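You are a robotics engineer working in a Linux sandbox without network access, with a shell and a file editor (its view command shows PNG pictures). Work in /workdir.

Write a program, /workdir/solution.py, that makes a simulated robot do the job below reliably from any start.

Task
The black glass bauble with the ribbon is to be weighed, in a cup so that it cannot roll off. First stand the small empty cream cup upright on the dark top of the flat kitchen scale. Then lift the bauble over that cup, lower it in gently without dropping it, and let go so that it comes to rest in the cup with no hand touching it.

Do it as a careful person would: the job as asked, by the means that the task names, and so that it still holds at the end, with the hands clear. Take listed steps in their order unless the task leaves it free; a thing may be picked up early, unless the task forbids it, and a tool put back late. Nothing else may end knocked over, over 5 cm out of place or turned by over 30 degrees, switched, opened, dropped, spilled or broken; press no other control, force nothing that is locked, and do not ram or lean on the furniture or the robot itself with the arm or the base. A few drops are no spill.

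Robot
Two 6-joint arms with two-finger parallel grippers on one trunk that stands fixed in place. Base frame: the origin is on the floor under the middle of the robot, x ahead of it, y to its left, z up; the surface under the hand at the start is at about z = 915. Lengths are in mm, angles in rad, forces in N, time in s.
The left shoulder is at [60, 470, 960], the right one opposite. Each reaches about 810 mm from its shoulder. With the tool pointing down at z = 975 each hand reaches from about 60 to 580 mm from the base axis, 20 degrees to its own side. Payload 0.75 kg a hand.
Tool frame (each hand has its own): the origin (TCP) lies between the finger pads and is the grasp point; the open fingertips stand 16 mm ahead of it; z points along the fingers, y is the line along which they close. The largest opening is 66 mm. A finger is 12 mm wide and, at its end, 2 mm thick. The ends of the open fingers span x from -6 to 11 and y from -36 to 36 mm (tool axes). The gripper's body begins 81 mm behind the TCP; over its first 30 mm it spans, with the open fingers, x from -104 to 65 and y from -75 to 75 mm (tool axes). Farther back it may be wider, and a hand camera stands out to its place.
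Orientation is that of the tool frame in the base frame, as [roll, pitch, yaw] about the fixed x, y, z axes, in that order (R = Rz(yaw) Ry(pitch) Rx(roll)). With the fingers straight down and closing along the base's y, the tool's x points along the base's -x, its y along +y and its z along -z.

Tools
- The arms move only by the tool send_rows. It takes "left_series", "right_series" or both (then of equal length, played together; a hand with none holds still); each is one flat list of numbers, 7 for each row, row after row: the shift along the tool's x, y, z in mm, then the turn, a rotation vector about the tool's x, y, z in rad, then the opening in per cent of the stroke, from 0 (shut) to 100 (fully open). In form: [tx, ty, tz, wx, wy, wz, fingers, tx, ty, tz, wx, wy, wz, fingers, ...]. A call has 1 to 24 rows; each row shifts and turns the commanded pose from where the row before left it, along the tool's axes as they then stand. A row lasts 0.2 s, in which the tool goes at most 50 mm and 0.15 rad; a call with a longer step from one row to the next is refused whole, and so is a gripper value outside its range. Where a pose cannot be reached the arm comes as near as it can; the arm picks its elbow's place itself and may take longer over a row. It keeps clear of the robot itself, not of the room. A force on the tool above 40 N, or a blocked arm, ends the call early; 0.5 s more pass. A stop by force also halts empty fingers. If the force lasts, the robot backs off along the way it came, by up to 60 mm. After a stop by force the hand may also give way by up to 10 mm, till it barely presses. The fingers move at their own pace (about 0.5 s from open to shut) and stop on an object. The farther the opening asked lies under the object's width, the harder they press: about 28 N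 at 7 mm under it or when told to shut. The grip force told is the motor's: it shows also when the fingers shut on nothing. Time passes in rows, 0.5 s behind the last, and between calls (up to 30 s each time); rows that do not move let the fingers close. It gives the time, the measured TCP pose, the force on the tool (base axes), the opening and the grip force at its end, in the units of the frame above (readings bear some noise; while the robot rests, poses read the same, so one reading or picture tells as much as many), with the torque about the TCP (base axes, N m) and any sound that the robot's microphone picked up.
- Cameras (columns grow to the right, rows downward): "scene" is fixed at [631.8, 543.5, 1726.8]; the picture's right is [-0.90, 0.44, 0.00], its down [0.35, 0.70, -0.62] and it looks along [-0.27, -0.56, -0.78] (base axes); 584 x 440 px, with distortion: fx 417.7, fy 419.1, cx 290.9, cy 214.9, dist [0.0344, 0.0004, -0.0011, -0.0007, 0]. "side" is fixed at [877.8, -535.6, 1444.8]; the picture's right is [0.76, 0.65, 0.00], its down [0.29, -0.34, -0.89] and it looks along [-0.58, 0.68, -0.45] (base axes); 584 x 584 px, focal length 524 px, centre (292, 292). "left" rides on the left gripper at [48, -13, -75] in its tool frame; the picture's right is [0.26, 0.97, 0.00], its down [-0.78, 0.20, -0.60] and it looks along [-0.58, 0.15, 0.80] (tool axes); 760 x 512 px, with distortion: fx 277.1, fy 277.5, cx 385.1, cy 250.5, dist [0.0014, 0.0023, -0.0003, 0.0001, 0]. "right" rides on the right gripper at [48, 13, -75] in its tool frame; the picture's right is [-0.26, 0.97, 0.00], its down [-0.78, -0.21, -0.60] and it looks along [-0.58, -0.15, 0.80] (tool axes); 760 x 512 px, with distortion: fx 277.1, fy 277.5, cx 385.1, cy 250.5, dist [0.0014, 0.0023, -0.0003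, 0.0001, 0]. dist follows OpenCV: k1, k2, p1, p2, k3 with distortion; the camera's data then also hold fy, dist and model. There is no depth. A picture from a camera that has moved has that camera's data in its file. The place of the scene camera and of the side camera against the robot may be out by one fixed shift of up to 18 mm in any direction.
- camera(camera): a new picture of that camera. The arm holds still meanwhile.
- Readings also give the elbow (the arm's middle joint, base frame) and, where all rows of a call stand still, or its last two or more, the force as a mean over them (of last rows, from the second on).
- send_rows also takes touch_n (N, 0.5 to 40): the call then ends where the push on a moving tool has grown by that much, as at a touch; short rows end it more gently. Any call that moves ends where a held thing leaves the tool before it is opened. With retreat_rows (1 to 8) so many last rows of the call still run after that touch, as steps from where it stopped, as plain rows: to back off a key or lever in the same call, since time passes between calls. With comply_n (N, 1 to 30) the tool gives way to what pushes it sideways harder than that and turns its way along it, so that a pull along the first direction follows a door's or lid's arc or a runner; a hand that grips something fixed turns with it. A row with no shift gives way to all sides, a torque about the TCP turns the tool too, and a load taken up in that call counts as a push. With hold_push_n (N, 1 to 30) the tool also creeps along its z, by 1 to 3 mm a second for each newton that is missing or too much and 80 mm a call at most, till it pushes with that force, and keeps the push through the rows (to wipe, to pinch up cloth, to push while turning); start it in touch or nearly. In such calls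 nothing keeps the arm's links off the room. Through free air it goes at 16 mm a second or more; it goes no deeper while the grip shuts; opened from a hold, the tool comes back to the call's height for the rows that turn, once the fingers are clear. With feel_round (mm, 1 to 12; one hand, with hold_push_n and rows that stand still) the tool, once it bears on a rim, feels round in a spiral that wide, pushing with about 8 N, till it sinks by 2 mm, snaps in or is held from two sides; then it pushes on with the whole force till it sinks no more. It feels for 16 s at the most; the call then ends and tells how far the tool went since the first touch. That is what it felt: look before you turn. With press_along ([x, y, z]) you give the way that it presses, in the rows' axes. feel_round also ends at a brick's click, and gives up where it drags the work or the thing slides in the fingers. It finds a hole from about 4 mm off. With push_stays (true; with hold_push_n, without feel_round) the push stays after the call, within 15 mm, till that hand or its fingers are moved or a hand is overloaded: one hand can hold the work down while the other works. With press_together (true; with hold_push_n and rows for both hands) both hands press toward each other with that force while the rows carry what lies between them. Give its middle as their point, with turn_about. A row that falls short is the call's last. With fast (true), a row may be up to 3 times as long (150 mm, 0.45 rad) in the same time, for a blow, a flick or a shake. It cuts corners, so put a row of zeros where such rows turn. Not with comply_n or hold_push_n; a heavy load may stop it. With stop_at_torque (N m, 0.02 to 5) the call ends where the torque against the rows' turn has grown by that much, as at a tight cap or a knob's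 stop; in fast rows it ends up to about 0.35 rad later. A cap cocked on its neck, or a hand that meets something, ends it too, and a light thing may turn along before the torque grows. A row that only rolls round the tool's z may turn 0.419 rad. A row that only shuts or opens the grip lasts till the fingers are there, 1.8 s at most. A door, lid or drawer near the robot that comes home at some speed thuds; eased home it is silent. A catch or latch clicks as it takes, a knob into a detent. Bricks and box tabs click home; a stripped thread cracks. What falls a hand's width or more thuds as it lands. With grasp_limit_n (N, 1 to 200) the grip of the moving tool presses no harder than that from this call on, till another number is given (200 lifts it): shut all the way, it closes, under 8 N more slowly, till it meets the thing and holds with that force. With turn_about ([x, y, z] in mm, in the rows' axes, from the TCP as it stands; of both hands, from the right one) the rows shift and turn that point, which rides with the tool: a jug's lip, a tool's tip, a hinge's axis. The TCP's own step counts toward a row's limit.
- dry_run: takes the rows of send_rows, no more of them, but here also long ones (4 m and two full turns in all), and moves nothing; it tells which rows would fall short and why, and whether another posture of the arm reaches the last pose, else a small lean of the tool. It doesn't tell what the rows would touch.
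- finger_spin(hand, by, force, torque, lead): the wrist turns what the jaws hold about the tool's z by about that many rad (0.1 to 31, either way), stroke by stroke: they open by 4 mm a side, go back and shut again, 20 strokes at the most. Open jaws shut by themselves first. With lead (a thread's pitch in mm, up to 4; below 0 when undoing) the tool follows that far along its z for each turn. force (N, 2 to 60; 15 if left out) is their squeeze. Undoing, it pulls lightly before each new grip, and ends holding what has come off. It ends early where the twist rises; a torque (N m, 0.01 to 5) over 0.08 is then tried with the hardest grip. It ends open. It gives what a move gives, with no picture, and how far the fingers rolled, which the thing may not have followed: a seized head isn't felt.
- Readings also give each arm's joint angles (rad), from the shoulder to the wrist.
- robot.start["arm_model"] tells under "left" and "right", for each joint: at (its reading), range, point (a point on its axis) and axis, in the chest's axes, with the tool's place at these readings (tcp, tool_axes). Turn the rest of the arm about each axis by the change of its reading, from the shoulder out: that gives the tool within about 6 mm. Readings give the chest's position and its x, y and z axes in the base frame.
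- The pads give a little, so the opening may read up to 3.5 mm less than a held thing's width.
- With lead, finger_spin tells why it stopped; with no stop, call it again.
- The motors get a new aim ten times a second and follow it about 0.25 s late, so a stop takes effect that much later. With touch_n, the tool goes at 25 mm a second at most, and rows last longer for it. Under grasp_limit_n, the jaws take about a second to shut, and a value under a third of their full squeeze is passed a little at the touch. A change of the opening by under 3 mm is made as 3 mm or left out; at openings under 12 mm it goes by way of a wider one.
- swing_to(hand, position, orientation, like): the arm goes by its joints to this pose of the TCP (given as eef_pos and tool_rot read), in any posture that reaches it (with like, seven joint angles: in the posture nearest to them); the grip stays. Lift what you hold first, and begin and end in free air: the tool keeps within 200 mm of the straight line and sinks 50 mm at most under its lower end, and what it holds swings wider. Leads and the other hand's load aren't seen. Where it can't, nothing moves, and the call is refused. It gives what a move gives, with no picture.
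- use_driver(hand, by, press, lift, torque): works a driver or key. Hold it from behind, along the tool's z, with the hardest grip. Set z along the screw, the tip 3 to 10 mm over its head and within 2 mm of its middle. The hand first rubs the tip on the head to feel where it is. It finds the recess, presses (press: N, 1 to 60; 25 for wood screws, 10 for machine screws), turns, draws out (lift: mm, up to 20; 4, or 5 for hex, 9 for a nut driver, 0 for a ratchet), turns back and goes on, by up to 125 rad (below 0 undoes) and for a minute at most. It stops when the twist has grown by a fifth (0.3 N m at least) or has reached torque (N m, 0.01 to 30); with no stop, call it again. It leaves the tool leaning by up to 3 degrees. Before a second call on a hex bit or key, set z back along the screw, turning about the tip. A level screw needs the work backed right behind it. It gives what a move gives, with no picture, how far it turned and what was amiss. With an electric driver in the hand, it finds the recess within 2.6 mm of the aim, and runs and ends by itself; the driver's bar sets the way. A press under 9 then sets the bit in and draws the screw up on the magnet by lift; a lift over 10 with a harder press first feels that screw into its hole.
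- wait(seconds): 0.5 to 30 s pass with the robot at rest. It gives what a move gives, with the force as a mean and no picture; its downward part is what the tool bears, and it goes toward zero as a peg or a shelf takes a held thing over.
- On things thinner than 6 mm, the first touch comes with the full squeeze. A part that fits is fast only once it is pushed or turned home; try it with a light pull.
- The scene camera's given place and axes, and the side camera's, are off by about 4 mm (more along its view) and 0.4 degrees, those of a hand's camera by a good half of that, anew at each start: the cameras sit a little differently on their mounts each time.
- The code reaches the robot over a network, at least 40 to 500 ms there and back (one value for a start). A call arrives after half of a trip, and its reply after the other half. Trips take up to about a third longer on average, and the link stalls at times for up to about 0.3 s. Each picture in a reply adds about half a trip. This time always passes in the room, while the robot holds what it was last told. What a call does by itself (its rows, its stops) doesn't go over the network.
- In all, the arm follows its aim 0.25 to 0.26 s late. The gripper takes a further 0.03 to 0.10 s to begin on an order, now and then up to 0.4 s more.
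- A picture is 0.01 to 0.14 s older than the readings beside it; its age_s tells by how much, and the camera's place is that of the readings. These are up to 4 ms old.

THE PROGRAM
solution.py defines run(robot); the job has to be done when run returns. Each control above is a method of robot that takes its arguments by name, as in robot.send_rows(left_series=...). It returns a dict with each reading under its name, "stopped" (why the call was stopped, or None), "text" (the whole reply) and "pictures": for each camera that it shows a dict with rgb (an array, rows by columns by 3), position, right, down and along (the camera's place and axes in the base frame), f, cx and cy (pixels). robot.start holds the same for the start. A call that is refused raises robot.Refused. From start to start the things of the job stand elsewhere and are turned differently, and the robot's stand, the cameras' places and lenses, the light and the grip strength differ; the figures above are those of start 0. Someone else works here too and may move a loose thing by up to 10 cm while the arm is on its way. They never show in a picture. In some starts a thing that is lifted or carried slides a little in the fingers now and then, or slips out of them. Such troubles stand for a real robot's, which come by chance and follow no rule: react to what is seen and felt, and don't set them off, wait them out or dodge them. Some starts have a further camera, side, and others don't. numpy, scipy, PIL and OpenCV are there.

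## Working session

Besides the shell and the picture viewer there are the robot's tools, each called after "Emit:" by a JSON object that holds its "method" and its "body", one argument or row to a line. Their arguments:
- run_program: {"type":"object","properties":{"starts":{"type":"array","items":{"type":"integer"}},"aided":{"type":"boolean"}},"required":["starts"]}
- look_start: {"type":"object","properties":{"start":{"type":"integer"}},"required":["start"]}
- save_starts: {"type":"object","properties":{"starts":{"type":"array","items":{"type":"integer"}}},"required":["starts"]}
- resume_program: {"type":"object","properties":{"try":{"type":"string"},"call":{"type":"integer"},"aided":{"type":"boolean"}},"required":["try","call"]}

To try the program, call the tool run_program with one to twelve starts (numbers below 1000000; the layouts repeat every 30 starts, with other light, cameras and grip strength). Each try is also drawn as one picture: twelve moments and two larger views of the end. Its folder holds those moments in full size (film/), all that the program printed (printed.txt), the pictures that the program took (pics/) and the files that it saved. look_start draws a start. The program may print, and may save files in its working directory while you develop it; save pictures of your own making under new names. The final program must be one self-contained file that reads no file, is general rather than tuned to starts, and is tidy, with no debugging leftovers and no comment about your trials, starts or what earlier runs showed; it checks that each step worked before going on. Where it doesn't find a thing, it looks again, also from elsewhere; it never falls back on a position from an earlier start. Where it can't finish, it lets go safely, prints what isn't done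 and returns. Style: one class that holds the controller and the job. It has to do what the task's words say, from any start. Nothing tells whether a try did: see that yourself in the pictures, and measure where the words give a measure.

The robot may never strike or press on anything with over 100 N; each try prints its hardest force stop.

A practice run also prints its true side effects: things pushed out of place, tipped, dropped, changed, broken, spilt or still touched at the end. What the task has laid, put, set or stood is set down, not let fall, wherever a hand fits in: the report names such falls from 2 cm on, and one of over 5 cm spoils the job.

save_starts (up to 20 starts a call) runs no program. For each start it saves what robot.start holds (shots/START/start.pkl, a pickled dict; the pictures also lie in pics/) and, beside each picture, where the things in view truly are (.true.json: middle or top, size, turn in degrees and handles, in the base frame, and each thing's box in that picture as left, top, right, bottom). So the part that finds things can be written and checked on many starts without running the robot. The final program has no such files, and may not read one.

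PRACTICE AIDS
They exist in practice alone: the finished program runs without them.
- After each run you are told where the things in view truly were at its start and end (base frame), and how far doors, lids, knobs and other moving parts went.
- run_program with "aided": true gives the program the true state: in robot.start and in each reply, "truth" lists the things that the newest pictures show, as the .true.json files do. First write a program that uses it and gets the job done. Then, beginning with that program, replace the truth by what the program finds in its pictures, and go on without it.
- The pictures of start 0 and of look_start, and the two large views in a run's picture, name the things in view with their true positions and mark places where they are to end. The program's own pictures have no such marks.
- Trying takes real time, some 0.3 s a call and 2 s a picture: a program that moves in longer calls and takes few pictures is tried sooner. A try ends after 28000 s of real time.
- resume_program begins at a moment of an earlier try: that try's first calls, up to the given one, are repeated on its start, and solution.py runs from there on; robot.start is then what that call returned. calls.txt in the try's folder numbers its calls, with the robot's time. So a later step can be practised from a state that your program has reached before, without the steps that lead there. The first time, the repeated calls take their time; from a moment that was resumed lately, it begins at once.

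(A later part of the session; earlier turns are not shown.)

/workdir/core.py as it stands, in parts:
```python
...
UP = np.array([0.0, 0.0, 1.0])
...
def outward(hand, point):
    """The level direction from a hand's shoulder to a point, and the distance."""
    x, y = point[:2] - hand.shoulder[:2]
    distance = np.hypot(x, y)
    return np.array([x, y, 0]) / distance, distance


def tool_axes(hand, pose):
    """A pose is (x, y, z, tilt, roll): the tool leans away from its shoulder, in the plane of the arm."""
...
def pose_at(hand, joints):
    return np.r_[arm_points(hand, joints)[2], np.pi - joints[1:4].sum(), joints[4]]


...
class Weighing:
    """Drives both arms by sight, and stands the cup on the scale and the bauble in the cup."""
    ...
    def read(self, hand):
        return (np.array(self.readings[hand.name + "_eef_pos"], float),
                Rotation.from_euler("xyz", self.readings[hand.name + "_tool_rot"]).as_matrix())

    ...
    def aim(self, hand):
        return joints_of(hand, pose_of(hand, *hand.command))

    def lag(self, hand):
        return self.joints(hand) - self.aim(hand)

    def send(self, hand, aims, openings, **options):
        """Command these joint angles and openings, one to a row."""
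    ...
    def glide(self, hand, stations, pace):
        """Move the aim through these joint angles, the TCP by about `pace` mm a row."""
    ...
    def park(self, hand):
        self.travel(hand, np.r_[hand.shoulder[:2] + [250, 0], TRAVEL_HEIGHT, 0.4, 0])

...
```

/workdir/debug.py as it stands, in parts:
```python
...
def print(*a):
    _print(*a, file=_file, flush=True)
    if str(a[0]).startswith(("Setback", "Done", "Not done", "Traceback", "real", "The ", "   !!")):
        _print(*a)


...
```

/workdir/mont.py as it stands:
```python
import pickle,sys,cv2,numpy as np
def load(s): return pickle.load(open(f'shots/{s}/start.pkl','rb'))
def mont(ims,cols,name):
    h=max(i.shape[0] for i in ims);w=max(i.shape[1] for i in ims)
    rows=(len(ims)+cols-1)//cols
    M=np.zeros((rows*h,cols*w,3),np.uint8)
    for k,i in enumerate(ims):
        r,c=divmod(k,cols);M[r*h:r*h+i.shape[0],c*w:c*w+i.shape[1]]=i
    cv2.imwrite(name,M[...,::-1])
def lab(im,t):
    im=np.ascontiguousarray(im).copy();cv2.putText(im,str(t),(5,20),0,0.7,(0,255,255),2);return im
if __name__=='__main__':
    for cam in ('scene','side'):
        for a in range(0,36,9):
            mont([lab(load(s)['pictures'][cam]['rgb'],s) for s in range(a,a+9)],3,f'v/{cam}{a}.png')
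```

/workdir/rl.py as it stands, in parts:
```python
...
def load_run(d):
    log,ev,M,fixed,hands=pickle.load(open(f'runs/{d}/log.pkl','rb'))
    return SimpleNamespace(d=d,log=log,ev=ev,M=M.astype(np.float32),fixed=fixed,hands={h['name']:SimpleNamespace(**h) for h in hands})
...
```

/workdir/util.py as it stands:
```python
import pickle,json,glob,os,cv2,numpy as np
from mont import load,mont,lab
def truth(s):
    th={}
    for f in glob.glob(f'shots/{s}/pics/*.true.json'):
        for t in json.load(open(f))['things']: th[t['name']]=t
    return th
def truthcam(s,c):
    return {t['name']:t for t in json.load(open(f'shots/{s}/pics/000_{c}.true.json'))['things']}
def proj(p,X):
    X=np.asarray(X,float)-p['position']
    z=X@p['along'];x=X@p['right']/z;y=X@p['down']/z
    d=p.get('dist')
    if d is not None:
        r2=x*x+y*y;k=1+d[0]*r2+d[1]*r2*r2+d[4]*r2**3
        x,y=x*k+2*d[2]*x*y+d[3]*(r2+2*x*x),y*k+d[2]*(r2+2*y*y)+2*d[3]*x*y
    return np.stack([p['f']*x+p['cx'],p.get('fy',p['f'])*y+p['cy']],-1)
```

```bash
cd /workdir && ls runs/009_start32; sed -n 50,66p runs/009_start32/calls.txt | cut -c1-300; OMP_NUM_THREADS=1 python - <<'E'
from rl import *
import pickle
R=load_run('009_start32')
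m=R.log[0][2]['arm_model']['left']
print(m.keys() if isinstance(m,dict) else type(m))
for j in (m['joints'] if isinstance(m,dict) and 'joints' in m else m): print(j)
for n in (41,52,54,55):
    name,kw,r=R.log[n]
    print(n,name,{k:v for k,v in r.items() if 'left' in k or k in('stopped','text','clock')})
    print(np.round(np.reshape(kw['left_series'],(-1,7)),2))
E
```

```text
calls.txt
film
film.png
log.pkl
pics
printed.txt
solution.py
trace.txt
50 80.4 s camera
51 80.5 s camera
52 85.4 s send_rows
53 85.4 s camera
54 87.1 s send_rows
55 91.1 s send_rows
56 104.2 s send_rows
57 104.2 s camera
58 104.3 s camera
59 107.3 s send_rows
60 107.3 s camera
61 135.7 s send_rows
62 135.8 s camera
63 138.8 s send_rows
64 152.8 s send_rows
65 152.8 s camera
66 152.9 s camera
dict_keys(['at', 'range', 'point', 'axis', 'slides', 'tcp', 'tool_axes'])
at
range
point
axis
slides
tcp
tool_axes
41 send_rows {'stopped': None, 'clock': 71.3, 'left_eef_pos': [315.9, 331.9, 1043.8], 'left_tool_rot': [-3.141, 1.205, 2.65], 'left_contact_force': [-1.2, 0.6, 10.0], 'left_wrist_torque': [0.18, 0.35, 0.03], 'left_grip_width': 65.9, 'left_finger_force': 0.1, 'left_joint angles': [0.501, -0.833, 0.0, 2.71, -0.122, 0.061, 0.124], 'left_elbow': [-99.1, 557.0, 1206.2], "left joints allow a turn about the tool's z of": [3.84, -3.491]}
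[[  4.45  -0.13 -15.75  -0.    -0.02   0.    99.85]
 [ -1.54  -9.04   0.61   0.    -0.08   0.04  99.85]
 [ -1.54  -9.11   0.1    0.    -0.08   0.04  99.85]
 [ -1.56  -9.17  -0.4    0.01  -0.08   0.04  99.85]
 [ -2.56  -8.8    1.24   0.01  -0.08   0.03  99.85]
 [ -2.44  -8.9    0.77   0.01  -0.08   0.03  99.85]
 [ -2.33  -8.99   0.28   0.02  -0.08   0.03  99.85]
 [ -3.28  -8.48   2.34   0.02  -0.08   0.03  99.85]
 [ -2.98  -8.61   1.8    0.02  -0.08   0.03  99.85]
 [ -2.7   -8.71   1.23   0.02  -0.08   0.03  99.85]
 [ -3.58  -8.12   3.78   0.02  -0.08   0.02  99.85]
 [ -3.05  -8.25   3.04   0.02  -0.08   0.02  99.85]
 [ -2.58  -8.36   2.23   0.02  -0.08   0.02  99.85]
 [ -3.37  -7.72   5.44   0.02  -0.08   0.01  99.85]
 [ -2.61  -7.86   4.29   0.02  -0.08   0.01  99.85]
 [ -1.98  -7.96   3.05   0.03  -0.08   0.01  99.85]
 [ 25.86   0.16  10.65   0.     0.     0.    99.85]
 [ 25.86   0.16  10.65  -0.     0.    -0.    99.85]
 [ 25.86   0.16  10.65   0.     0.    -0.    99.85]
 [ 25.86   0.16  10.65   0.     0.     0.    99.85]
 [ 25.86   0.16  10.65  -0.    -0.    -0.    99.85]]
52 send_rows {'stopped': None, 'clock': 85.4, 'left_eef_pos': [312.8, 331.7, 1052.5], 'left_tool_rot': [3.008, 1.204, 2.499], 'left_contact_force': [-1.0, 1.0, 7.9], 'left_wrist_torque': [0.08, 0.3, 0.04], 'left_grip_width': 65.9, 'left_finger_force': 0.0, 'left_joint angles': [0.503, -0.86, 0.0, 2.691, -0.035, 0.105, -0.017], 'left_elbow': [-105.1, 561.1, 1201.1], "left joints allow a turn about the tool's z of": [3.316, -3.316]}
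[[-13.68   1.98 -23.12  -0.01  -0.03   0.    99.85]
 [-16.02   0.16 -19.93   0.     0.     0.    99.85]
 [-16.02   0.16 -19.93   0.     0.     0.    99.85]
 [-16.02   0.16 -19.93   0.     0.     0.    99.85]
 [ -8.99   0.25   7.76  -0.    -0.08   0.    99.85]
 [ -8.04   0.29   7.08  -0.    -0.08   0.    99.85]
 [ -7.76   0.31   9.24  -0.    -0.08   0.01  99.85]
 [ -6.56   0.32   8.21  -0.    -0.08   0.01  99.85]
 [ -6.32   0.33  10.54  -0.    -0.08   0.01  99.85]
 [ -4.91   0.32   9.03  -0.    -0.08   0.01  99.85]
 [ 24.71  -1.04  10.23  -0.     0.    -0.    99.85]
 [ 24.71  -1.04  10.23   0.    -0.     0.    99.85]
 [ 24.71  -1.04  10.23   0.     0.     0.    99.85]
 [ 24.71  -1.04  10.23   0.     0.     0.    99.85]
 [ 24.71  -1.04  10.23  -0.     0.    -0.    99.85]]
54 send_rows {'stopped': None, 'clock': 87.1, 'left_eef_pos': [328.1, 321.6, 1035.1], 'left_tool_rot': [3.048, 1.181, 2.534], 'left_contact_force': [-10.0, 5.5, -4.0], 'left_wrist_torque': [0.16, 0.38, 0.06], 'left_grip_width': 65.9, 'left_finger_force': 0.1, 'left_joint angles': [0.506, -0.733, 0.0, 2.688, -0.045, 0.005, 0.005], 'left_elbow': [-76.8, 546.0, 1222.8], 'left hand out of reach, approached as far as the arm can': "row 2 (row 2: the arm can't take that pose from this posture; short by 5.0 mm and 0.0 rad)", "left joints allow a turn about the tool's z of": [5.934, -6.109]}
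[[-0.83 -0.92 13.42  0.    0.   -0.   99.85]
 [ 0.12 -1.   13.74  0.    0.   -0.   99.85]
 [ 1.11 -1.07 14.    0.    0.   -0.   99.85]
 [ 2.13 -1.13 14.19  0.    0.   -0.   99.85]
 [ 3.18 -1.18 14.3   0.    0.   -0.   99.85]
 [ 4.24 -1.22 14.34  0.    0.   -0.   99.85]]
55 send_rows {'stopped': None, 'clock': 91.1, 'left_eef_pos': [294.3, 337.5, 1157.3], 'left_tool_rot': [2.293, 1.518, 1.777], 'left_contact_force': [4.0, -2.4, -9.1], 'left_wrist_torque': [-0.16, -0.37, 0.05], 'left_grip_width': 65.9, 'left_finger_force': 0.1, 'left_joint angles': [0.511, -1.049, 0.0, 2.609, 0.115, 0.045, -0.154], 'left_elbow': [-141.0, 582.8, 1161.1], "left joints allow a turn about the tool's z of": [3.491, -4.189]}
[[-6.82  0.09 -3.96 -0.   -0.02 -0.   99.85]
 [-6.82  0.09 -3.96 -0.   -0.02  0.   99.85]
 [-6.82  0.09 -3.96 -0.   -0.02  0.   99.85]
 [-6.82  0.09 -3.96 -0.   -0.02 -0.   99.85]
 [-6.82  0.09 -3.96 -0.   -0.02  0.   99.85]
 [-6.82  0.09 -3.96 -0.   -0.02  0.   99.85]
 [-6.82  0.09 -3.96 -0.   -0.02  0.   99.85]
 [-6.82  0.09 -3.96 -0.   -0.02 -0.   99.85]
 [-6.82  0.09 -3.96 -0.   -0.02 -0.   99.85]
 [-6.82  0.09 -3.96 -0.   -0.02  0.   99.85]
 [-6.82  0.09 -3.96 -0.   -0.02  0.   99.85]
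 [-6.82  0.09 -3.96 -0.   -0.02  0.   99.85]
 [-6.82  0.09 -3.96 -0.   -0.02 -0.   99.85]
 [-6.82  0.09 -3.96 -0.   -0.02 -0.   99.85]
 [-6.82  0.09 -3.96 -0.   -0.02  0.   99.85]
 [-6.82  0.09 -3.96 -0.   -0.02 -0.   99.85]
 [-6.82  0.09 -3.96 -0.   -0.02  0.   99.85]]
```

```bash
cd /workdir && OMP_NUM_THREADS=1 python - <<'E'
from rl import *
import pickle,glob,collections
R=load_run('009_start32')
m=R.log[0][2]['arm_model']['left']
for k,v in m.items(): print(k,v)
keys=collections.Counter()
for d in sorted(glob.glob('runs/00[89]_*')):
    try:R=load_run(d[5:])
    except Exception as e: print(d,e);continue
    for n,(name,kw,r) in enumerate(R.log):
        for k,v in r.items():
            if name!='start':keys[k]+=1
            if 'reach' in k or 'short' in k: print(d,n,k,v, r['left_joint angles'] if 'left_series' in kw else r['right_joint angles'])
for k,v in keys.items():print(v,k)
E
```

```text
at [-0.00192, -0.32969, 0.0, 1.56032, 0.00122, 1.91986, -0.00279]
range [[-3.05433, 3.05433], [-1.81514, 1.22173], [0.0, 0.0], [0.03491, 3.10669], [-3.05433, 3.05433], [-1.8326, 2.19911], [-3.05433, 3.05433]]
point [[60.0, 470.0, -48.0], [60.0, 470.0, 0.0], [60.0, 470.0, 0.0], [19.2, 469.9, 303.1], [207.8, 470.3, 369.8], [302.0, 470.5, 403.2], [301.1, 470.3, 298.5]]
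axis [[0.0, 0.0, -1.0], [-0.0019, 1.0, 0.0], [0.0, 0.0, 0.0], [-0.0019, 1.0, 0.0], [-0.9427, -0.0018, -0.3336], [-0.0015, 1.0, -0.0011], [0.0089, 0.0012, 1.0]]
slides [False, False, False, False, False, False, False]
tcp [300.3, 470.2, 203.5]
tool_axes [[-1.0, 0.0005, 0.0081], [0.0005, 1.0, -0.0012], [-0.0081, -0.0012, -1.0]]
runs/008_start10 68 left hand out of reach, approached as far as the arm can row 17 (row 17: the arm can't take that pose from this posture; short by 5.0 mm and 0.0 rad) [0.405, -0.377, 0.0, 2.381, 0.112, 0.026, -0.15]
runs/009_start30 94 left hand out of reach, approached as far as the arm can row 20 (row 20: the arm can't take that pose from this posture; short by 17.0 mm and 0.0 rad) [0.271, -0.222, 0.0, 2.19, 0.209, 0.014, -0.086]
runs/009_start32 54 left hand out of reach, approached as far as the arm can row 2 (row 2: the arm can't take that pose from this posture; short by 5.0 mm and 0.0 rad) [0.506, -0.733, 0.0, 2.688, -0.045, 0.005, 0.005]
runs/009_start32 63 left hand out of reach, approached as far as the arm can row 9 (row 9: the arm can't take that pose from this posture; short by 4.0 mm and 0.017 rad) [0.25, -1.375, 0.0, 2.665, 0.504, 0.492, -0.51]
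runs/009_start32 100 left hand out of reach, approached as far as the arm can row 2 (row 2: the arm can't take that pose from this posture; short by 11.0 mm and 0.035 rad) [0.511, -0.874, 0.0, 2.683, 0.14, -0.002, -0.171]
runs/009_start32 103 left hand out of reach, approached as far as the arm can row 13 (row 13: joint 5 at its end (1 is at the shoulder); short by 6.0 mm and 0.035 rad) [0.712, 0.201, 0.0, 2.632, -0.356, -1.826, -0.407]
runs/009_start32 106 left hand out of reach, approached as far as the arm can row 8 (row 8: joint 5 at its end (1 is at the shoulder); short by 12.0 mm and 0.087 rad) [0.859, 0.138, 0.0, 2.461, -0.401, -1.824, -0.585]
runs/009_start32 107 left hand out of reach, approached as far as the arm can row 1 (row 1: joint 5 at its end (1 is at the shoulder); short by 17.0 mm and 0.087 rad) [0.86, 0.138, 0.0, 2.461, -0.401, -1.824, -0.585]
runs/009_start32 112 left hand out of reach, approached as far as the arm can row 1 (row 1: joint 5 at its end (1 is at the shoulder); short by 5.0 mm and 0.017 rad) [0.84, 0.204, 0.0, 2.372, -0.422, -1.822, -0.572]
runs/009_start32 113 left hand out of reach, approached as far as the arm can row 1 (row 1: joint 5 at its end (1 is at the shoulder); short by 4.0 mm and 0.017 rad) [0.84, 0.204, 0.0, 2.372, -0.433, -1.824, -0.572]
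runs/009_start32 114 left hand out of reach, approached as far as the arm can row 1 (row 1: joint 5 at its end (1 is at the shoulder); short by 3.0 mm and 0.017 rad) [0.838, 0.204, 0.0, 2.374, -0.435, -1.824, -0.572]
runs/009_start32 115 left hand out of reach, approached as far as the arm can row 1 (row 1: joint 5 at its end (1 is at the shoulder); short by 5.0 mm and 0.017 rad) [0.84, 0.204, 0.0, 2.381, -0.435, -1.824, -0.572]
runs/009_start32 116 left hand out of reach, approached as far as the arm can row 2 (row 2: joint 5 at its end (1 is at the shoulder); short by 8.0 mm and 0.017 rad) [0.84, 0.192, 0.0, 2.393, -0.442, -1.824, -0.574]
runs/009_start38 47 left hand out of reach, approached as far as the arm can row 6 (row 6: the arm can't take that pose from this posture; short by 6.0 mm and 0.0 rad) [0.239, -0.831, 0.0, 2.786, 0.168, 0.017, -0.213]
1640 stopped
1111 clock
1111 left_eef_pos
1111 left_tool_rot
1111 left_contact_force
1111 left_wrist_torque
1111 left_grip_width
1111 left_finger_force
1111 left_joint angles
1111 left_elbow
1111 right_eef_pos
1111 right_tool_rot
1111 right_contact_force
1111 right_wrist_torque
1111 right_grip_width
1111 right_finger_force
1111 right_joint angles
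1111 right_elbow
668 left joints allow a turn about the tool's z of
1111 chest position
1111 chest axes
1640 truth
1640 pictures
443 right joints allow a turn about the tool's z of
110 left_mean force
110 right_mean force
529 taken
14 left hand out of reach, approached as far as the arm can
```

```bash
cd /workdir && cat rl.py; cat t17.py; grep -n -B6 -A6 raised runs/009_start36/trace.txt runs/009_start39/trace.txt | cut -c1-270
```

```text
# load a logged run: views of every hand look, with overlays
import pickle,json,glob,cv2,numpy as np,sys,os
from core import *
from mont import mont,lab
np.set_printoptions(precision=2,suppress=True,linewidth=200)
def load_run(d):
    log,ev,M,fixed,hands=pickle.load(open(f'runs/{d}/log.pkl','rb'))
    return SimpleNamespace(d=d,log=log,ev=ev,M=M.astype(np.float32),fixed=fixed,hands={h['name']:SimpleNamespace(**h) for h in hands})
def picture(R,n,cam):
    p=dict(R.log[n][2]['pictures'][cam]);k=sum(cam in l[2]['pictures'] for l in R.log[:n]);p['rgb']=cv2.imread(sorted(glob.glob(f'runs/{R.d}/pics/*_{cam}.png'))[k])[...,::-1].copy();return p
def view_of(R,e):
    p=picture(R,e['n'],e['hand']);v=make_view(p);v.pos,v.axes,v.tcp,v.tool,v.rgb=e['pos'],e['axes'],e['tcp'],e['tool'],p['rgb']
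    hide_fingers(v,v.tcp,v.tool,e['opening']);return v
def true(R,n,key):
    for t in R.log[n][2].get('truth',[]):
        if t['name']==key:return t
def draw(im,v,curve,col):
    for u in project(v,curve).reshape(-1,2):
        if np.abs(u).max()<3000:cv2.circle(im,tuple(np.round(u*4).astype(int)),5,col,-1,cv2.LINE_AA,2)
def overlay(v,name,place,im=None,col=(0,255,0)):
    im=v.rgb.copy() if im is None else im;f,a=place[None,:3],unit(place[None,3:])
    if name=='cup':
        draw(im,v,cup_outline(v,f,a),col);fr,sd=facing(v,f,a);t=np.linspace(0,6.28,40)[:,None]
        draw(im,v,f+66*a+37.7*(np.cos(t)*fr[0]+np.sin(t)*sd[0]),col)
    elif name=='bauble':draw(im,v,bauble_outline(v,f,a),col)
    else:draw(im,v,on_scale(place[None],scale_outline()),col)
    return im
def held_place(e):return np.r_[e['tcp']+e['tool']@e['hold'][:3],e['tool']@e['hold'][3:]]
def sheet(R,evs,name='v/a.png',cols=3,k=0.75):
    ims=[]
    for e in evs:
        v=view_of(R,e);im=(255*(v.rgb/255.)**0.75).astype(np.uint8)
        held=None if e['hold'] is None else 'cup' if abs(e['hold'][1])>20 else 'bauble'
        for n,p in e['places'].items():
            if n==held:overlay(v,n,held_place(e),im,(255,0,0))
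            elif p is not None and in_view(v,p):overlay(v,n,p,im)
        ims.append(lab(cv2.resize(im[::-1,::-1],None,fx=k,fy=k,interpolation=cv2.INTER_AREA),f"{e['n']}"))
    if name:mont(ims,cols,name)
    return ims
if __name__=='__main__':
    ims=[]
    for a in sys.argv[1:]:
        d,_,ns=a.partition(':');R=load_run(d);ns=[int(x) for x in ns.split(',')] if ns else None
        ims+=sheet(R,[e for e in R.ev if ns is None or e['n'] in ns],None,k=0.75)
    if len(ims)>9:ims=[cv2.resize(i,None,fx=2/3,fy=2/3,interpolation=cv2.INTER_AREA) for i in ims]
    mont(ims,2 if len(ims)<=4 else 3 if len(ims)<=9 else 4,'v/a.png')
# offline: survey + plan on saved starts
import sys,time,types
from util import *
import core
from core import *
np.set_printoptions(precision=1,suppress=True,linewidth=200)
for s in range(int(sys.argv[1]),int(sys.argv[2]),int(sys.argv[3])):
    st=load(s);T=truth(s);t=time.time()
    if len(sys.argv)>4:del st['pictures']['side']
    J=Weighing(types.SimpleNamespace(start=st));J.calibrate();o=f'{s} {len(J.views)}'
    for th,k in((J.scale,'kitchen scale pan'),(J.cup,'tasting cup'),(J.bauble,'glass bauble')):
        ok=J.search(th,np.zeros(2),np.inf)
        o+=f' | {th.name} '+(f"{th.place[:2]-(T[k]['centre'][:2] if 'centre' in T[k] else np.add(T[k]['top'][:2],[0,18]))} {J.weigh_up(th,th.place)[0]:.1f}" if ok else 'MISSED')
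    if J.scale.place[4]<.99:o+=' FLIP'
    t1=time.time()
    try:
        h,hold,spot=J.plan(J.cup);o+=f' || {h.name[0]} {np.degrees(np.arccos(-hold[5])):.0f} {hold[1]:.0f} {spot}'
        J.cup.place=np.r_[J.goal_for(J.cup,h),UP]
        h,hold,spot=J.plan(J.bauble);o+=f' {h.name[0]} {np.degrees(np.arccos(-hold[5])):.0f} {spot}'
    except Exception as e:o+=repr(e)
    print(o,'%.0f+%.0fs'%(t1-t,time.time()-t1),flush=True)
runs/009_start36/trace.txt-31- 59 look l  tcp [ 474.3  321.8 1057.3] lag [  2 -11 -10  17 -13] shift [0.  2.2 1.4] tw [-0.5 -0.8  0.4] t/r [67. -1.] F [-1. -0.  8.] w 66.0 0.1
runs/009_start36/trace.txt-32- 59 search bauble r 140 False [603.4  271.22 915.     0.     0.     1.  ]
runs/009_start36/trace.txt-33- 59 find_again bauble False [603.4  271.22 915.     0.     0.     1.  ] [('left', 0.13)]
runs/009_start36/trace.txt-34- 60 look l  tcp [ 473.8  321.6 1057.1] lag [  2 -11 -10  17 -13] shift [-0.2  1.9  1.6] tw [-0.5 -0.8  0.4] t/r [67. -1.] F [-1. -0.  8.] w 66.0 0.1
runs/009_start36/trace.txt-35- 60 watch bauble [601.23 267.83 910.44] q 0.11->0.61 by [-2.2 -3.4 -4.6] true [600. 267. 915.   0.]
runs/009_start36/trace.txt-36- 62 look l  tcp [548.1 287.6 998.8] lag [  0 -17  12  17 -11] shift [0.9 3.4 1.7] tw [-0.4 -0.8  0.4] t/r [65. -1.] F [-12.   6.   2.] w 66.0 0.1
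runs/009_start36/trace.txt:37: 62 watch raised: the bauble is not where it was q 0.43->0.49 by [ -5.4   8.9 -13.3] true cup [603.  87. 933.   0.] bauble [600. 267. 915.   0.]
runs/009_start36/trace.txt-38- 67 look l  tcp [ 420.8  330.7 1060.5] lag [-3 16 14 -7 -8] shift [ 0.9 -0.1  0.6] tw [ 0.2 -0.8  0.6] t/r [37. -2.] F [  2.  -2. -10.] w 66.0 0.1
runs/009_start36/trace.txt-39-Setback: the bauble is not where it was.
runs/009_start36/trace.txt-40- 67 find_again cup True [601.33  88.64 933.     0.     0.     1.  ] [('scene', 0.66), ('side', 1.02), ('left', -1.75)]
runs/009_start36/trace.txt-41- 67 find_again bauble True [594.99 275.79 910.44   0.     0.     1.  ] [('scene', 1.23), ('side', 0.14), ('left', 0.66)]
runs/009_start36/trace.txt-42- 67 plan bauble left hold [57.99  0.   29.59 -0.91 -0.   -0.41] tilt 66 spot None
runs/009_start36/trace.txt-43- 69 look l  tcp [ 464.3  325.5 1050.1] lag [  0 -18 -10  23 -18] shift [-0.2  2.1  1.9] tw [-0.5 -0.8  0.4] t/r [67. -2.] F [-1. -0.  8.] w 66.0 0.1
--
runs/009_start39/trace.txt-3-  0 search cup r inf True [ 489.03 -238.41  915.      0.      0.      1.  ]
runs/009_start39/trace.txt-4-  0 search bauble r inf True [438.87 199.13 915.     0.     0.     1.  ]
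runs/009_start39/trace.txt-5-  0 plan cup right hold [ 29.51 -36.7   54.57  -0.42  -0.    -0.91] tilt 25 spot None
runs/009_start39/trace.txt-6-  5 look r  tcp [ 417.8 -238.9 1106.2] lag [-4 13 10 -5  1] shift [-2.  -0.1 -0.4] tw [1.3 0.4 3.6] t/r [24. -2.] F [10.  8.  3.] w 44.1 0.1
runs/009_start39/trace.txt-7-  5 find_again cup True [ 490.53 -235.67  915.      0.      0.      1.  ] [('right', 0.99)]
runs/009_start39/trace.txt-8-  8 look r  tcp [ 453.7 -214.7 1029.4] lag [ -2 -13   1   0  -1] shift [-2.4 -0.3 -0.3] tw [1.1 0.3 3.3] t/r [25. -1.] F [-1. -0.  5.] w 44.1 0.1
runs/009_start39/trace.txt:9:  8 watch raised: the cup is not where it was q 0.11->0.23 by [-1.8  0.4 -1.4] true cup [ 517. -289.  915.    0.] bauble [445. 201. 915.   0.]
runs/009_start39/trace.txt-10- 17 look r  tcp [ 399.  -251.2 1162.4] lag [-3 17  5  4  1] shift [-1.9 -0.2 -0.3] tw [1.4 0.3 3.8] t/r [26. -1.] F [ 3.  5. -3.] w 66.0 0.0
runs/009_start39/trace.txt-11-Setback: the cup is not where it was.
runs/009_start39/trace.txt-12- 17 search cup r 140 True [ 525.86 -324.36  915.      0.      0.      1.  ]
runs/009_start39/trace.txt-13- 17 find_again cup True [ 525.86 -324.36  915.      0.      0.      1.  ] [('scene', -0.78), ('side', 0.95), ('right', 0.83)]
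runs/009_start39/trace.txt-14- 17 find_again scale True [406.26 -50.51 915.     0.     1.     0.  ] [('scene', 1.14), ('side', 1.15), ('right', 0.74)]
runs/009_start39/trace.txt-15- 17 find_again cup True [ 525.86 -324.36  915.      0.      0.      1.  ] [('scene', -0.78), ('side', 0.95), ('right', 0.83)]
```

```bash
cd /workdir
cat > exp.py <<'E'


def run(robot):
    np.set_printoptions(precision=3, suppress=True, linewidth=200)
    J = Weighing(robot)
    h = J.hands[0]
    print(J.readings["left_eef_pos"], J.readings["left_tool_rot"], J.readings["left_joint angles"])
    def show(tag):
        r = J.readings
        p, A = J.read(h)
        side = np.cross(UP, outward(h, p)[0])
        print(tag, "clock", r["clock"], "lag", np.round(1e3 * J.lag(h)), "off", round(1e3 * side @ A[:, 2], 1), r["left_joint angles"], [(k[:22], v) for k, v in r.items() if "reach" in k])
    J.park(h); show("park")
    def cross(n):
        for q6 in (0.2, -0.2, 0.0, 0.01, 0.03, 0.2):
            a = np.array([-0.3, -0.45 - q6 / 2, 2.2, q6, 0])
            b = J.aim(h)
            steps = max(int(np.abs(a - b).max() / n) + 1, 1)
            if steps > 24: J.glide(h, [a], 20)
            else: J.send(h, list(np.linspace(b, a, steps + 1)[1:]), [66] * steps)
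            show(f"  to {q6}")
    cross(0.02)
    pose = pose_at(h, np.array([-0.3, -0.55, 1.9, 0.9, 0]))
    for off in (0, 0.002, 0.005, 0.01):
        A = tool_axes(h, pose)
        J.readings = robot.swing_to(hand="left", position=list(map(float, pose[:3])), orientation=list(map(float, Rotation.from_matrix(A @ Rotation.from_rotvec([off, 0, 0]).as_matrix()).as_euler("xyz"))))
        h.command = pose[:3], A
        show(f"swung {off}")
        if off == 0:
            print(J.readings["text"])
            d = robot.dry_run(left_series=[0, 0, 10, 0, 0, 0, 100.0])
            print({k: v for k, v in d.items() if k != "truth"})
        cross(0.02)
E
cat core.py exp.py > solution.py
```

```text
(no output)
```

Emit:
{"method": "run_program", "body": {
  "starts": [32],
  "aided": true
}}

```text
start 32: the program ran to its end; ended at 73 s after 35 calls; force stops 0; side effects: none; picture: runs/010_start32/film.png
truly, at the start (base frame, mm): tasting cup middle [464.0, -268.0, 948.0], turned 158.0 degrees; kitchen scale pan top [510.0, -68.0, 933.0], turned 180.0 degrees; glass bauble middle [432.0, 262.0, 1005.0], turned 38.0 degrees; kitchen scale middle [510.0, -50.0, 924.0], turned 180.0 degrees; kitchen scale tare button middle [455.0, 36.0, 934.0], slid to -0.0 (shut 0.0, open 2.0)
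truly, at the end (base frame, mm): tasting cup middle [464.0, -268.0, 948.0], turned 158.0 degrees; kitchen scale pan top [510.0, -68.0, 933.0], turned 180.0 degrees; glass bauble middle [432.0, 262.0, 1005.0], turned 38.0 degrees; kitchen scale middle [510.0, -50.0, 924.0], turned 180.0 degrees; kitchen scale tare button middle [455.0, 36.0, 934.0], slid to -0.0 (shut 0.0, open 2.0); sponge middle [730.0, 390.0, 931.0]
truly, parts that move: kitchen scale tare button slides from 0 (shut) to 2 (open) mm: -0 at the start, -0 to -0 on the way, -0 at the end
, 0.056] []
  to 0.03 clock 27.1 lag [ 0. 18.  5. -5. -2.] off 0.2 [0.3, -0.642, 0.0, 2.402, -0.07, 0.024, 0.072] []
  to 0.2 clock 29.5 lag [-3. 16.  5. -1.  1.] off -2.1 [0.297, -0.73, 0.0, 2.402, 0.045, 0.199, -0.049] []
swung 0.002 clock 31.0 lag [-2. 14. 19. -8.  2.] off -2.1 [0.298, -0.731, 0.0, 2.115, 0.005, 0.894, -0.009] []
  to 0.2 clock 32.3 lag [  4.   9. -10.  26.   3.] off -0.5 [0.297, -0.737, 0.0, 2.386, 0.002, 0.227, -0.005] []
  to -0.2 clock 37.1 lag [-3. -1.  3.  9. -2.] off -5.9 [0.298, -0.546, 0.0, 2.398, -0.049, -0.19, 0.049] []
  to 0.0 clock 39.8 lag [ 3. 19.  3. -7.  3.] off 0.4 [0.297, -0.627, 0.0, 2.398, -0.103, -0.005, 0.099] []
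  to 0.01 clock 40.6 lag [  3.  17.   4. -11.  -2.] off -1.1 [0.297, -0.632, 0.0, 2.398, -0.096, 0.002, 0.098] []
  to 0.03 clock 41.3 lag [ 2. 20.  4. -8. -4.] off 1.5 [0.3, -0.641, 0.0, 2.4, -0.108, 0.023, 0.112] []
  to 0.2 clock 43.7 lag [-0. 19.  5. -4. -3.] off -0.5 [0.298, -0.726, 0.0, 2.4, 0.007, 0.197, -0.005] []
swung 0.005 clock 45.2 lag [-4. 15. 20. -8. -0.] off -6.6 [0.293, -0.731, 0.0, 2.117, 0.017, 0.89, -0.019] []
  to 0.2 clock 46.7 lag [ 4.  9. -2. 13. -3.] off -4.1 [0.291, -0.737, 0.0, 2.393, 0.042, 0.215, -0.04] []
  to -0.2 clock 51.4 lag [-4. -3.  6.  4. -4.] off -7.2 [0.297, -0.548, 0.0, 2.4, -0.068, -0.192, 0.07] []
  to 0.0 clock 54.2 lag [ 1. 20.  4. -2. -1.] off 0.7 [0.298, -0.627, 0.0, 2.4, -0.105, 0.0, 0.105] []
  to 0.01 clock 54.9 lag [  1.  18.   5. -10.   1.] off -0.7 [0.298, -0.632, 0.0, 2.4, -0.103, 0.003, 0.101] []
  to 0.03 clock 55.6 lag [ 0. 18.  5. -7. -4.] off -0.0 [0.3, -0.642, 0.0, 2.4, -0.11, 0.024, 0.113] []
  to 0.2 clock 58.0 lag [-2. 17.  5.  1. -1.] off -7.5 [0.291, -0.728, 0.0, 2.4, 0.091, 0.202, -0.093] []
swung 0.01 clock 59.5 lag [-3. 14. 17. -3. -1.] off -13.9 [0.283, -0.731, 0.0, 2.112, 0.035, 0.899, -0.035] []
  to 0.2 clock 60.9 lag [ 4. 10. -2. 13. -3.] off -6.8 [0.288, -0.735, 0.0, 2.393, 0.065, 0.215, -0.063] []
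  to -0.2 clock 66.1 lag [ -6. -15.   4.  36.  -2.] off -1.2 [0.304, -0.56, 0.0, 2.4, -0.019, -0.164, 0.021] []
  to 0.0 clock 68.9 lag [-6.  8.  2. 30. -1.] off 0.9 [0.305, -0.637, 0.0, 2.398, 0.016, 0.03, -0.016] []
  to 0.01 clock 69.6 lag [-8.  4.  4. 35. -4.] off 0.6 [0.307, -0.646, 0.0, 2.398, 0.019, 0.045, -0.016] []
  to 0.03 clock 70.4 lag [-6.  7.  3. 20. -2.] off -2.5 [0.305, -0.654, 0.0, 2.398, 0.051, 0.052, -0.049] []
  to 0.2 clock 72.7 lag [-5.  9.  1. 25. -2.] off -3.9 [0.297, -0.737, 0.0, 2.396, 0.061, 0.227, -0.061] []
```

```bash
cd /workdir && cat runs/010_start32/printed.txt | cut -c1-900 | head -60
```

```text
[300.4, 470.0, 1163.5] [-3.14, -0.009, 3.14] [-0.002, -0.33, 0.0, 1.56, 0.002, 1.92, -0.003]
park clock 0.0 lag [0. 0. 0. 0. 0.] off -1.6 [-0.002, -0.33, 0.0, 1.56, 0.002, 1.92, -0.003] []
  to 0.2 clock 3.6 lag [ 4. 11. -6. 10.  2.] off 4.0 [0.3, -0.735, 0.0, 2.388, -0.044, 0.213, 0.04] []
  to -0.2 clock 8.3 lag [ 1. -8.  1.  8.  5.] off 2.7 [0.302, -0.553, 0.0, 2.396, 0.038, -0.192, -0.042] []
  to 0.0 clock 11.1 lag [  3.  12.   1. -11.   7.] off -1.8 [0.297, -0.634, 0.0, 2.396, 0.059, -0.01, -0.066] []
  to 0.01 clock 11.8 lag [ 2. 13.  1.  0.  4.] off 0.2 [0.297, -0.637, 0.0, 2.396, 0.059, 0.012, -0.065] []
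  to 0.03 clock 12.6 lag [  1.  15.   1. -10.   6.] off -1.1 [0.298, -0.646, 0.0, 2.396, 0.049, 0.021, -0.056] []
  to 0.2 clock 15.0 lag [-4.  7.  1. -9.  6.] off 4.5 [0.311, -0.738, 0.0, 2.396, -0.052, 0.194, 0.047] []
swung 0 clock 16.5 lag [-3. 10. 17. -3.  1.] off -4.3 [0.298, -0.737, 0.0, 2.112, 0.007, 0.897, -0.009] []
clock: 16.5
left_eef_pos: [336.4, 383.7, 1150.9]
left_tool_rot: [-3.138, 0.868, 2.838]
left_contact_force: [-1.1, -0.9, -9.8]
left_wrist_torque: [-0.18, -0.32, -0.02]
left_grip_width: 65.9
left_finger_force: 0.1
left_joint angles: [0.298, -0.737, 0.0, 2.112, 0.007, 0.897, -0.009]
left_elbow: [-90.1, 516.2, 1221.9]
right_eef_pos: [295.8, -194.7, 1168.1]
right_tool_rot: [-3.135, -0.007, 3.142]
right_contact_force: [0.4, 0.6, -0.1]
right_wrist_torque: [0.04, -0.04, 0.01]
right_grip_width: 65.9
right_finger_force: 0.0
right_joint angles: [0.862, 0.093, 0.0, 1.086, 0.002, 1.974, 0.862]
right_elbow: [117.3, -404.0, 1253.1]
chest position: [-0.0, -0.0, 959.9]
chest axes: [[1.0, 0.0, 0.0], [0.0, 1.0, 0.0], [0.0, 0.0, 1.0]]
{'stopped': None, 'text': 'every row is in reach', 'every row is in reach': '', 'pictures': {}}
  to 0.2 clock 17.9 lag [ 4.  6. -6. 17.  6.] off 1.8 [0.297, -0.738, 0.0, 2.389, -0.01, 0.218, 0.002] []
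  to -0.2 clock 22.7 lag [ 1. -1.  4. 11.  2.] off -6.5 [0.295, -0.546, 0.0, 2.398, -0.061, -0.187, 0.056] []
  to 0.0 clock 25.4 lag [ 3. 20.  2. -5.  0.] off -0.4 [0.297, -0.627, 0.0, 2.398, -0.061, -0.002, 0.059] []
  to 0.01 clock 26.2 lag [  2.  18.   5. -11.  -0.] off 0.2 [0.298, -0.632, 0.0, 2.4, -0.056, 0.0, 0.056] []
  to 0.03 clock 27.1 lag [ 0. 18.  5. -5. -2.] off 0.2 [0.3, -0.642, 0.0, 2.402, -0.07, 0.024, 0.072] []
  to 0.2 clock 29.5 lag [-3. 16.  5. -1.  1.] off -2.1 [0.297, -0.73, 0.0, 2.402, 0.045, 0.199, -0.049] []
swung 0.002 clock 31.0 lag [-2. 14. 19. -8.  2.] off -2.1 [0.298, -0.731, 0.0, 2.115, 0.005, 0.894, -0.009] []
  to 0.2 clock 32.3 lag [  4.   9. -10.  26.   3.] off -0.5 [0.297, -0.737, 0.0, 2.386, 0.002, 0.227, -0.005] []
  to -0.2 clock 37.1 lag [-3. -1.  3.  9. -2.] off -5.9 [0.298, -0.546, 0.0, 2.398, -0.049, -0.19, 0.049] []
  to 0.0 clock 39.8 lag [ 3. 19.  3. -7.  3.] off 0.4 [0.297, -0.627, 0.0, 2.398, -0.103, -0.005, 0.099] []
  to 0.01 clock 40.6 lag [  3.  17.   4. -11.  -2.] off -1.1 [0.297, -0.632, 0.0, 2.398, -0.096, 0.002, 0.098] []
  to 0.03 clock 41.3 lag [ 2. 20.  4. -8. -4.] off 1.5 [0.3, -0.641, 0.0, 2.4, -0.108, 0.023, 0.112] []
  to 0.2 clock 43.7 lag [-0. 19.  5. -4. -3.] off -0.5 [0.298, -0.726, 0.0, 2.4, 0.007, 0.197, -0.005] []
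swung 0.005 clock 45.2 lag [-4. 15. 20. -8. -0.] off -6.6 [0.293, -0.731, 0.0, 2.117, 0.017, 0.89, -0.019] []
  to 0.2 clock 46.7 lag [ 4.  9. -2. 13. -3.] off -4.1 [0.291, -0.737, 0.0, 2.393, 0.042, 0.215, -0.04] []
  to -0.2 clock 51.4 lag [-4. -3.  6.  4. -4.] off -7.2 [0.297, -0.548, 0.0, 2.4, -0.068, -0.192, 0.07] []
  to 0.0 clock 54.2 lag [ 1. 20.  4. -2. -1.] off 0.7 [0.298, -0.627, 0.0, 2.4, -0.105, 0.0, 0.105] []
  to 0.01 clock 54.9 lag [  1.  18.   5. -10.   1.] off -0.7 [0.298, -0.632, 0.0, 2.4, -0.103, 0.003, 0.101] []
  to 0.03 clock 55.6 lag [ 0. 18.  5. -7. -4.] off -0.0 [0.3, -0.642, 0.0, 2.4, -0.11, 0.024, 0.113] []
  to 0.2 clock 58.0 lag [-2. 17.  5.  1. -1.] off -7.5 [0.291, -0.728, 0.0, 2.4, 0.091, 0.202, -0.093] []
swung 0.01 clock 59.5 lag [-3. 14. 17. -3. -1.] off -13.9 [0.283, -0.731, 0.0, 2.112, 0.035, 0.899, -0.035] []
  to 0.2 clock 60.9 lag [ 4. 10. -2. 13. -3.] off -6.8 [0.288, -0.735, 0.0, 2.393, 0.065, 0.215, -0.063] []
  to -0.2 clock 66.1 lag [ -6. -15.   4.  36.  -2.] off -1.2 [0.304, -0.56, 0.0, 2.4, -0.019, -0.164, 0.021] []
  to 0.0 clock 68.9 lag [-6.  8.  2. 30. -1.] off 0.9 [0.305, -0.637, 0.0, 2.398, 0.016, 0.03, -0.016] []
  to 0.01 clock 69.6 lag [-8.  4.  4. 35. -4.] off 0.6 [0.307, -0.646, 0.0, 2.398, 0.019, 0.045, -0.016] []
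  to 0.03 clock 70.4 lag [-6.  7.  3. 20. -2.] off -2.5 [0.305, -0.654, 0.0, 2.398, 0.051, 0.052, -0.049] []
  to 0.2 clock 72.7 lag [-5.  9.  1. 25. -2.] off -3.9 [0.297, -0.737, 0.0, 2.396, 0.061, 0.227, -0.061] []
```

```bash
cd /workdir && cat > solution.py <<'E'
import numpy as np
def run(robot):
    for step in (14, 7, 4, 2, 28):
        for off in (-0.02, -0.012, -0.008, -0.004, 0, 0.004, 0.008, 0.012, 0.02):
            out = []
            for first in (0, 3, 6, 9, 12):
                rows = [0, 0, first, off, 0, 0, 100.0] + [0, 0, step, 0, 0, 0, 100.0] * min(23, int(60 / step))
                t = robot.dry_run(left_series=rows)["text"]
                out.append("ok" if "every" in t else t.split("short by")[1][:22] if "short by" in t else t)
            print(step, off, out)
    rows = [-0.83, -0.92, 13.42, 0, 0, 0, 100, 0.12, -1., 13.74, 0, 0, 0, 100, 1.11, -1.07, 14., 0, 0, 0, 100, 2.13, -1.13, 14.19, 0, 0, 0, 100]
    print(robot.dry_run(left_series=rows)["text"])
    r = robot.send_rows(left_series=rows)
    print(r["text"])
    r = robot.send_rows(left_series=[0, 0, 0, 0, 0, 0, 100.0] * 3)
    print(r["text"][:500])
E
```

```text
(no output)
```

Emit:
{"method": "resume_program", "body": {
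  "try": "009_start32",
  "call": 53,
  "aided": true
}}

```text
start 32: the program ran to its end; ended at 98 s after 228 calls; force stops 0; side effects: none; picture: runs/011_start32/film.png
truly, at the start (base frame, mm): tasting cup middle [464.0, -268.0, 948.0], turned 158.0 degrees; kitchen scale pan top [510.0, -68.0, 933.0], turned 180.0 degrees; glass bauble middle [432.0, 262.0, 1005.0], turned 38.0 degrees; kitchen scale middle [510.0, -50.0, 924.0], turned 180.0 degrees; kitchen scale tare button middle [455.0, 36.0, 934.0], slid to -0.0 (shut 0.0, open 2.0)
truly, at the end (base frame, mm): tasting cup middle [503.0, -46.0, 966.0], turned 175.0 degrees; kitchen scale pan top [510.0, -68.0, 933.0], turned 180.0 degrees; glass bauble middle [432.0, 262.0, 1005.0], turned 38.0 degrees; kitchen scale tare button middle [455.0, 36.0, 934.0], slid to -0.0 (shut 0.0, open 2.0); sponge middle [730.0, 390.0, 931.0]; film lid middle [676.0, -500.0, 973.0], its own corners [[650.0, -464.0, 972.0], [650.0, -536.0, 972.0], [710.0, -536.0, 972.0], [710.0, -464.0, 972.0]], 100% lying open; kitchen scale middle [510.0, -50.0, 924.0], turned 180.0 degrees; rice cup middle [680.0, -500.0, 944.0], turned -90.0 degrees
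truly, parts that move: kitchen scale tare button slides from 0 (shut) to 2 (open) mm: -0 at the start, -0 to -0 on the way, -0 at the end; linen drawer slides from 0 (shut) to 410 (open) mm: 0 at the start, 0 to 0 on the way, 0 at the end
 ' 4.0 mm and 0.017 rad;', ' 6.0 mm and 0.017 rad;', ' 8.0 mm and 0.017 rad;']
28 -0.012 [' 14.0 mm and 0.0 rad; ', ' 15.0 mm and 0.0 rad; ', ' 17.0 mm and 0.0 rad; ', ' 23.0 mm and 0.0 rad; ', ' 5.0 mm and 0.0 rad; a']
28 -0.008 [' 13.0 mm and 0.0 rad; ', ' 10.0 mm and 0.0 rad; ', ' 17.0 mm and 0.0 rad; ', ' 22.0 mm and 0.0 rad; ', ' 24.0 mm and 0.0 rad; ']
28 -0.004 [' 7.0 mm and 0.0 rad; a', 'ok', 'ok', ' 19.0 mm and 0.0 rad; ', 'ok']
28 0 ['ok', 'ok', 'ok', 'ok', 'ok']
28 0.004 ['ok', 'ok', 'ok', 'ok', 'ok']
28 0.008 [' 10.0 mm and 0.0 rad; ', 'ok', ' 16.0 mm and 0.0 rad; ', ' 19.0 mm and 0.0 rad; ', 'ok']
28 0.012 [' 13.0 mm and 0.0 rad; ', ' 15.0 mm and 0.0 rad; ', ' 17.0 mm and 0.0 rad; ', ' 22.0 mm and 0.0 rad; ', ' 25.0 mm and 0.0 rad; ']
28 0.02 [' 14.0 mm and 0.0 rad; ', ' 10.0 mm and 0.0 rad; ', ' 3.0 mm and 0.017 rad;', ' 5.0 mm and 0.017 rad;', ' 8.0 mm and 0.017 rad;']
left hand would fall short: row 2 (row 2: the arm can't take that pose from this posture; short by 6.0 mm and 0.0 rad; another posture of the arm reaches the last pose)
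clock: 96.4
left_eef_pos: [323.4, 324.9, 1037.0]
left_tool_rot: [3.021, 1.183, 2.51]
left_contact_force: [-10.9, 4.7, -4.8]
left_wrist_torque: [0.18, 0.39, 0.04]
left_grip_width: 65.9
left_finger_force: 0.1
left_joint angles: [0.504, -0.768, 0.0, 2.697, -0.068, 0.026, 0.019]
left_elbow: [-85.0, 550.0, 1217.0]
left hand out of reach, approached as far as the arm can: row 2 (row 2: the arm can't take that pose from this posture; short by 12.0 mm and 0.0 rad)
right_eef_pos: [304.0, -471.5, 1180.7]
right_tool_rot: [3.126, 0.426, 3.137]
right_contact_force: [4.5, 0.7, 2.6]
right_wrist_torque: [0.04, -0.02, 0.0]
right_grip_width: 65.9
right_finger_force: 0.0
right_joint angles: [-0.026, -0.578, 0.0, 1.742, 0.024, 1.553, -0.021]
right_elbow: [-54.1, -467.1, 1243.9]
left joints allow a turn about the tool's z of: [4.363, -4.014]
chest position: [-0.0, -0.0, 959.9]
chest axes: [[1.0, 0.0, 0.0], [0.0, 1.0, 0.0], [0.0, 0.0, 1.0]]
clock: 97.5
left_eef_pos: [323.6, 324.7, 1037.7]
left_tool_rot: [3.016, 1.185, 2.503]
left_contact_force: [-9.0, 5.3, -3.9]
left_mean force: [-9.57, 5.61, -3.84]
left_wrist_torque: [0.15, 0.38, 0.0]
left_grip_width: 65.9
left_finger_force: 0.1
left_joint angles: [0.504, -0.766, 0.0, 2.695, -0.077, 0.026, 0.026]
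left_elbow: [-85.0, 550.0, 1217.0]
right_eef_pos: [303.9, -471.5, 1180.7]
right_tool_rot: [3.126, 0.426, 3.137]
right_contact_force: [3.6, 0.5, 1.6]
right_mean force: [3.74, 0.06, 1.78]
r
```

```bash
cd /workdir && head -46 runs/011_start32/printed.txt | sed 's/ mm and /,/g; s/ rad//g' | cut -c1-200
```

```text
14 -0.02 ['ok', ' 12.0,0.0; ', ' 4.0,0.017;', ' 6.0,0.017;', ' 8.0,0.017;']
14 -0.012 [' 12.0,0.0; ', ' 13.0,0.0; ', ' 5.0,0.0; a', ' 5.0,0.0; a', ' 5.0,0.0; a']
14 -0.008 [' 12.0,0.0; ', ' 13.0,0.0; ', ' 4.0,0.0; a', ' 15.0,0.0; ', ' 10.0,0.0; ']
14 -0.004 ['ok', ' 11.0,0.0; ', 'ok', 'ok', ' 5.0,0.0; a']
14 0 ['ok', 'ok', 'ok', 'ok', 'ok']
14 0.004 ['ok', 'ok', 'ok', 'ok', 'ok']
14 0.008 ['ok', ' 13.0,0.0; ', ' 14.0,0.0; ', ' 5.0,0.0; a', ' 4.0,0.0; a']
14 0.012 [' 12.0,0.0; ', ' 13.0,0.0; ', ' 5.0,0.0; a', ' 6.0,0.0; a', ' 11.0,0.0; ']
14 0.02 [' 11.0,0.0; ', 'ok', ' 3.0,0.017;', ' 5.0,0.017;', ' 8.0,0.017;']
7 -0.02 ['ok', ' 5.0,0.0; a', ' 4.0,0.017;', ' 6.0,0.017;', ' 8.0,0.017;']
7 -0.012 [' 5.0,0.0; a', ' 6.0,0.0; a', ' 5.0,0.0; a', ' 6.0,0.0; a', ' 5.0,0.0; a']
7 -0.008 [' 9.0,0.0; a', ' 4.0,0.0; a', ' 5.0,0.0; a', ' 8.0,0.0; a', ' 5.0,0.0; a']
7 -0.004 ['ok', ' 4.0,0.0; a', 'ok', ' 6.0,0.0; a', ' 6.0,0.0; a']
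7 0 ['ok', 'ok', 'ok', 'ok', 'ok']
7 0.004 ['ok', 'ok', 'ok', 'ok', 'ok']
7 0.008 ['ok', ' 4.0,0.0; a', ' 8.0,0.0; a', ' 5.0,0.0; a', ' 7.0,0.0; a']
7 0.012 [' 5.0,0.0; a', ' 9.0,0.0; a', ' 4.0,0.0; a', ' 9.0,0.0; a', ' 4.0,0.0; a']
7 0.02 [' 5.0,0.0; a', ' 6.0,0.0; a', ' 3.0,0.017;', ' 5.0,0.017;', ' 8.0,0.017;']
4 -0.02 ['ok', 'ok', ' 4.0,0.017;', ' 6.0,0.017;', ' 8.0,0.017;']
4 -0.012 ['ok', 'ok', ' 3.0,0.0; a', 'ok', ' 5.0,0.0; a']
4 -0.008 [' 5.0,0.0; a', 'ok', ' 4.0,0.0; a', ' 3.0,0.0; a', ' 5.0,0.0; a']
4 -0.004 ['ok', 'ok', 'ok', 'ok', 'ok']
4 0 ['ok', 'ok', 'ok', 'ok', 'ok']
4 0.004 ['ok', 'ok', 'ok', 'ok', 'ok']
4 0.008 [' 3.0,0.0; a', ' 6.0,0.0; a', ' 5.0,0.0; a', 'ok', ' 4.0,0.0; a']
4 0.012 ['ok', ' 3.0,0.0; a', ' 4.0,0.0; a', ' 3.0,0.0; a', ' 5.0,0.0; a']
4 0.02 ['ok', 'ok', ' 3.0,0.017;', ' 5.0,0.017;', ' 8.0,0.017;']
2 -0.02 ['ok', 'ok', ' 4.0,0.017;', ' 6.0,0.017;', ' 8.0,0.017;']
2 -0.012 ['ok', 'ok', 'ok', 'ok', ' 5.0,0.0; a']
2 -0.008 ['ok', 'ok', 'ok', 'ok', 'ok']
2 -0.004 ['ok', 'ok', 'ok', 'ok', 'ok']
2 0 ['ok', 'ok', 'ok', 'ok', 'ok']
2 0.004 ['ok', 'ok', 'ok', 'ok', 'ok']
2 0.008 ['ok', 'ok', 'ok', 'ok', 'ok']
2 0.012 ['ok', 'ok', 'ok', 'ok', 'ok']
2 0.02 ['ok', 'ok', ' 3.0,0.017;', ' 5.0,0.017;', ' 8.0,0.017;']
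28 -0.02 [' 6.0,0.0; a', ' 9.0,0.0; a', ' 4.0,0.017;', ' 6.0,0.017;', ' 8.0,0.017;']
28 -0.012 [' 14.0,0.0; ', ' 15.0,0.0; ', ' 17.0,0.0; ', ' 23.0,0.0; ', ' 5.0,0.0; a']
28 -0.008 [' 13.0,0.0; ', ' 10.0,0.0; ', ' 17.0,0.0; ', ' 22.0,0.0; ', ' 24.0,0.0; ']
28 -0.004 [' 7.0,0.0; a', 'ok', 'ok', ' 19.0,0.0; ', 'ok']
28 0 ['ok', 'ok', 'ok', 'ok', 'ok']
28 0.004 ['ok', 'ok', 'ok', 'ok', 'ok']
28 0.008 [' 10.0,0.0; ', 'ok', ' 16.0,0.0; ', ' 19.0,0.0; ', 'ok']
28 0.012 [' 13.0,0.0; ', ' 15.0,0.0; ', ' 17.0,0.0; ', ' 22.0,0.0; ', ' 25.0,0.0; ']
28 0.02 [' 14.0,0.0; ', ' 10.0,0.0; ', ' 3.0,0.017;', ' 5.0,0.017;', ' 8.0,0.017;']
left hand would fall short: row 2 (row 2: the arm can't take that pose from this posture; short by 6.0,0.0; another posture of the arm reaches the last pose)
```

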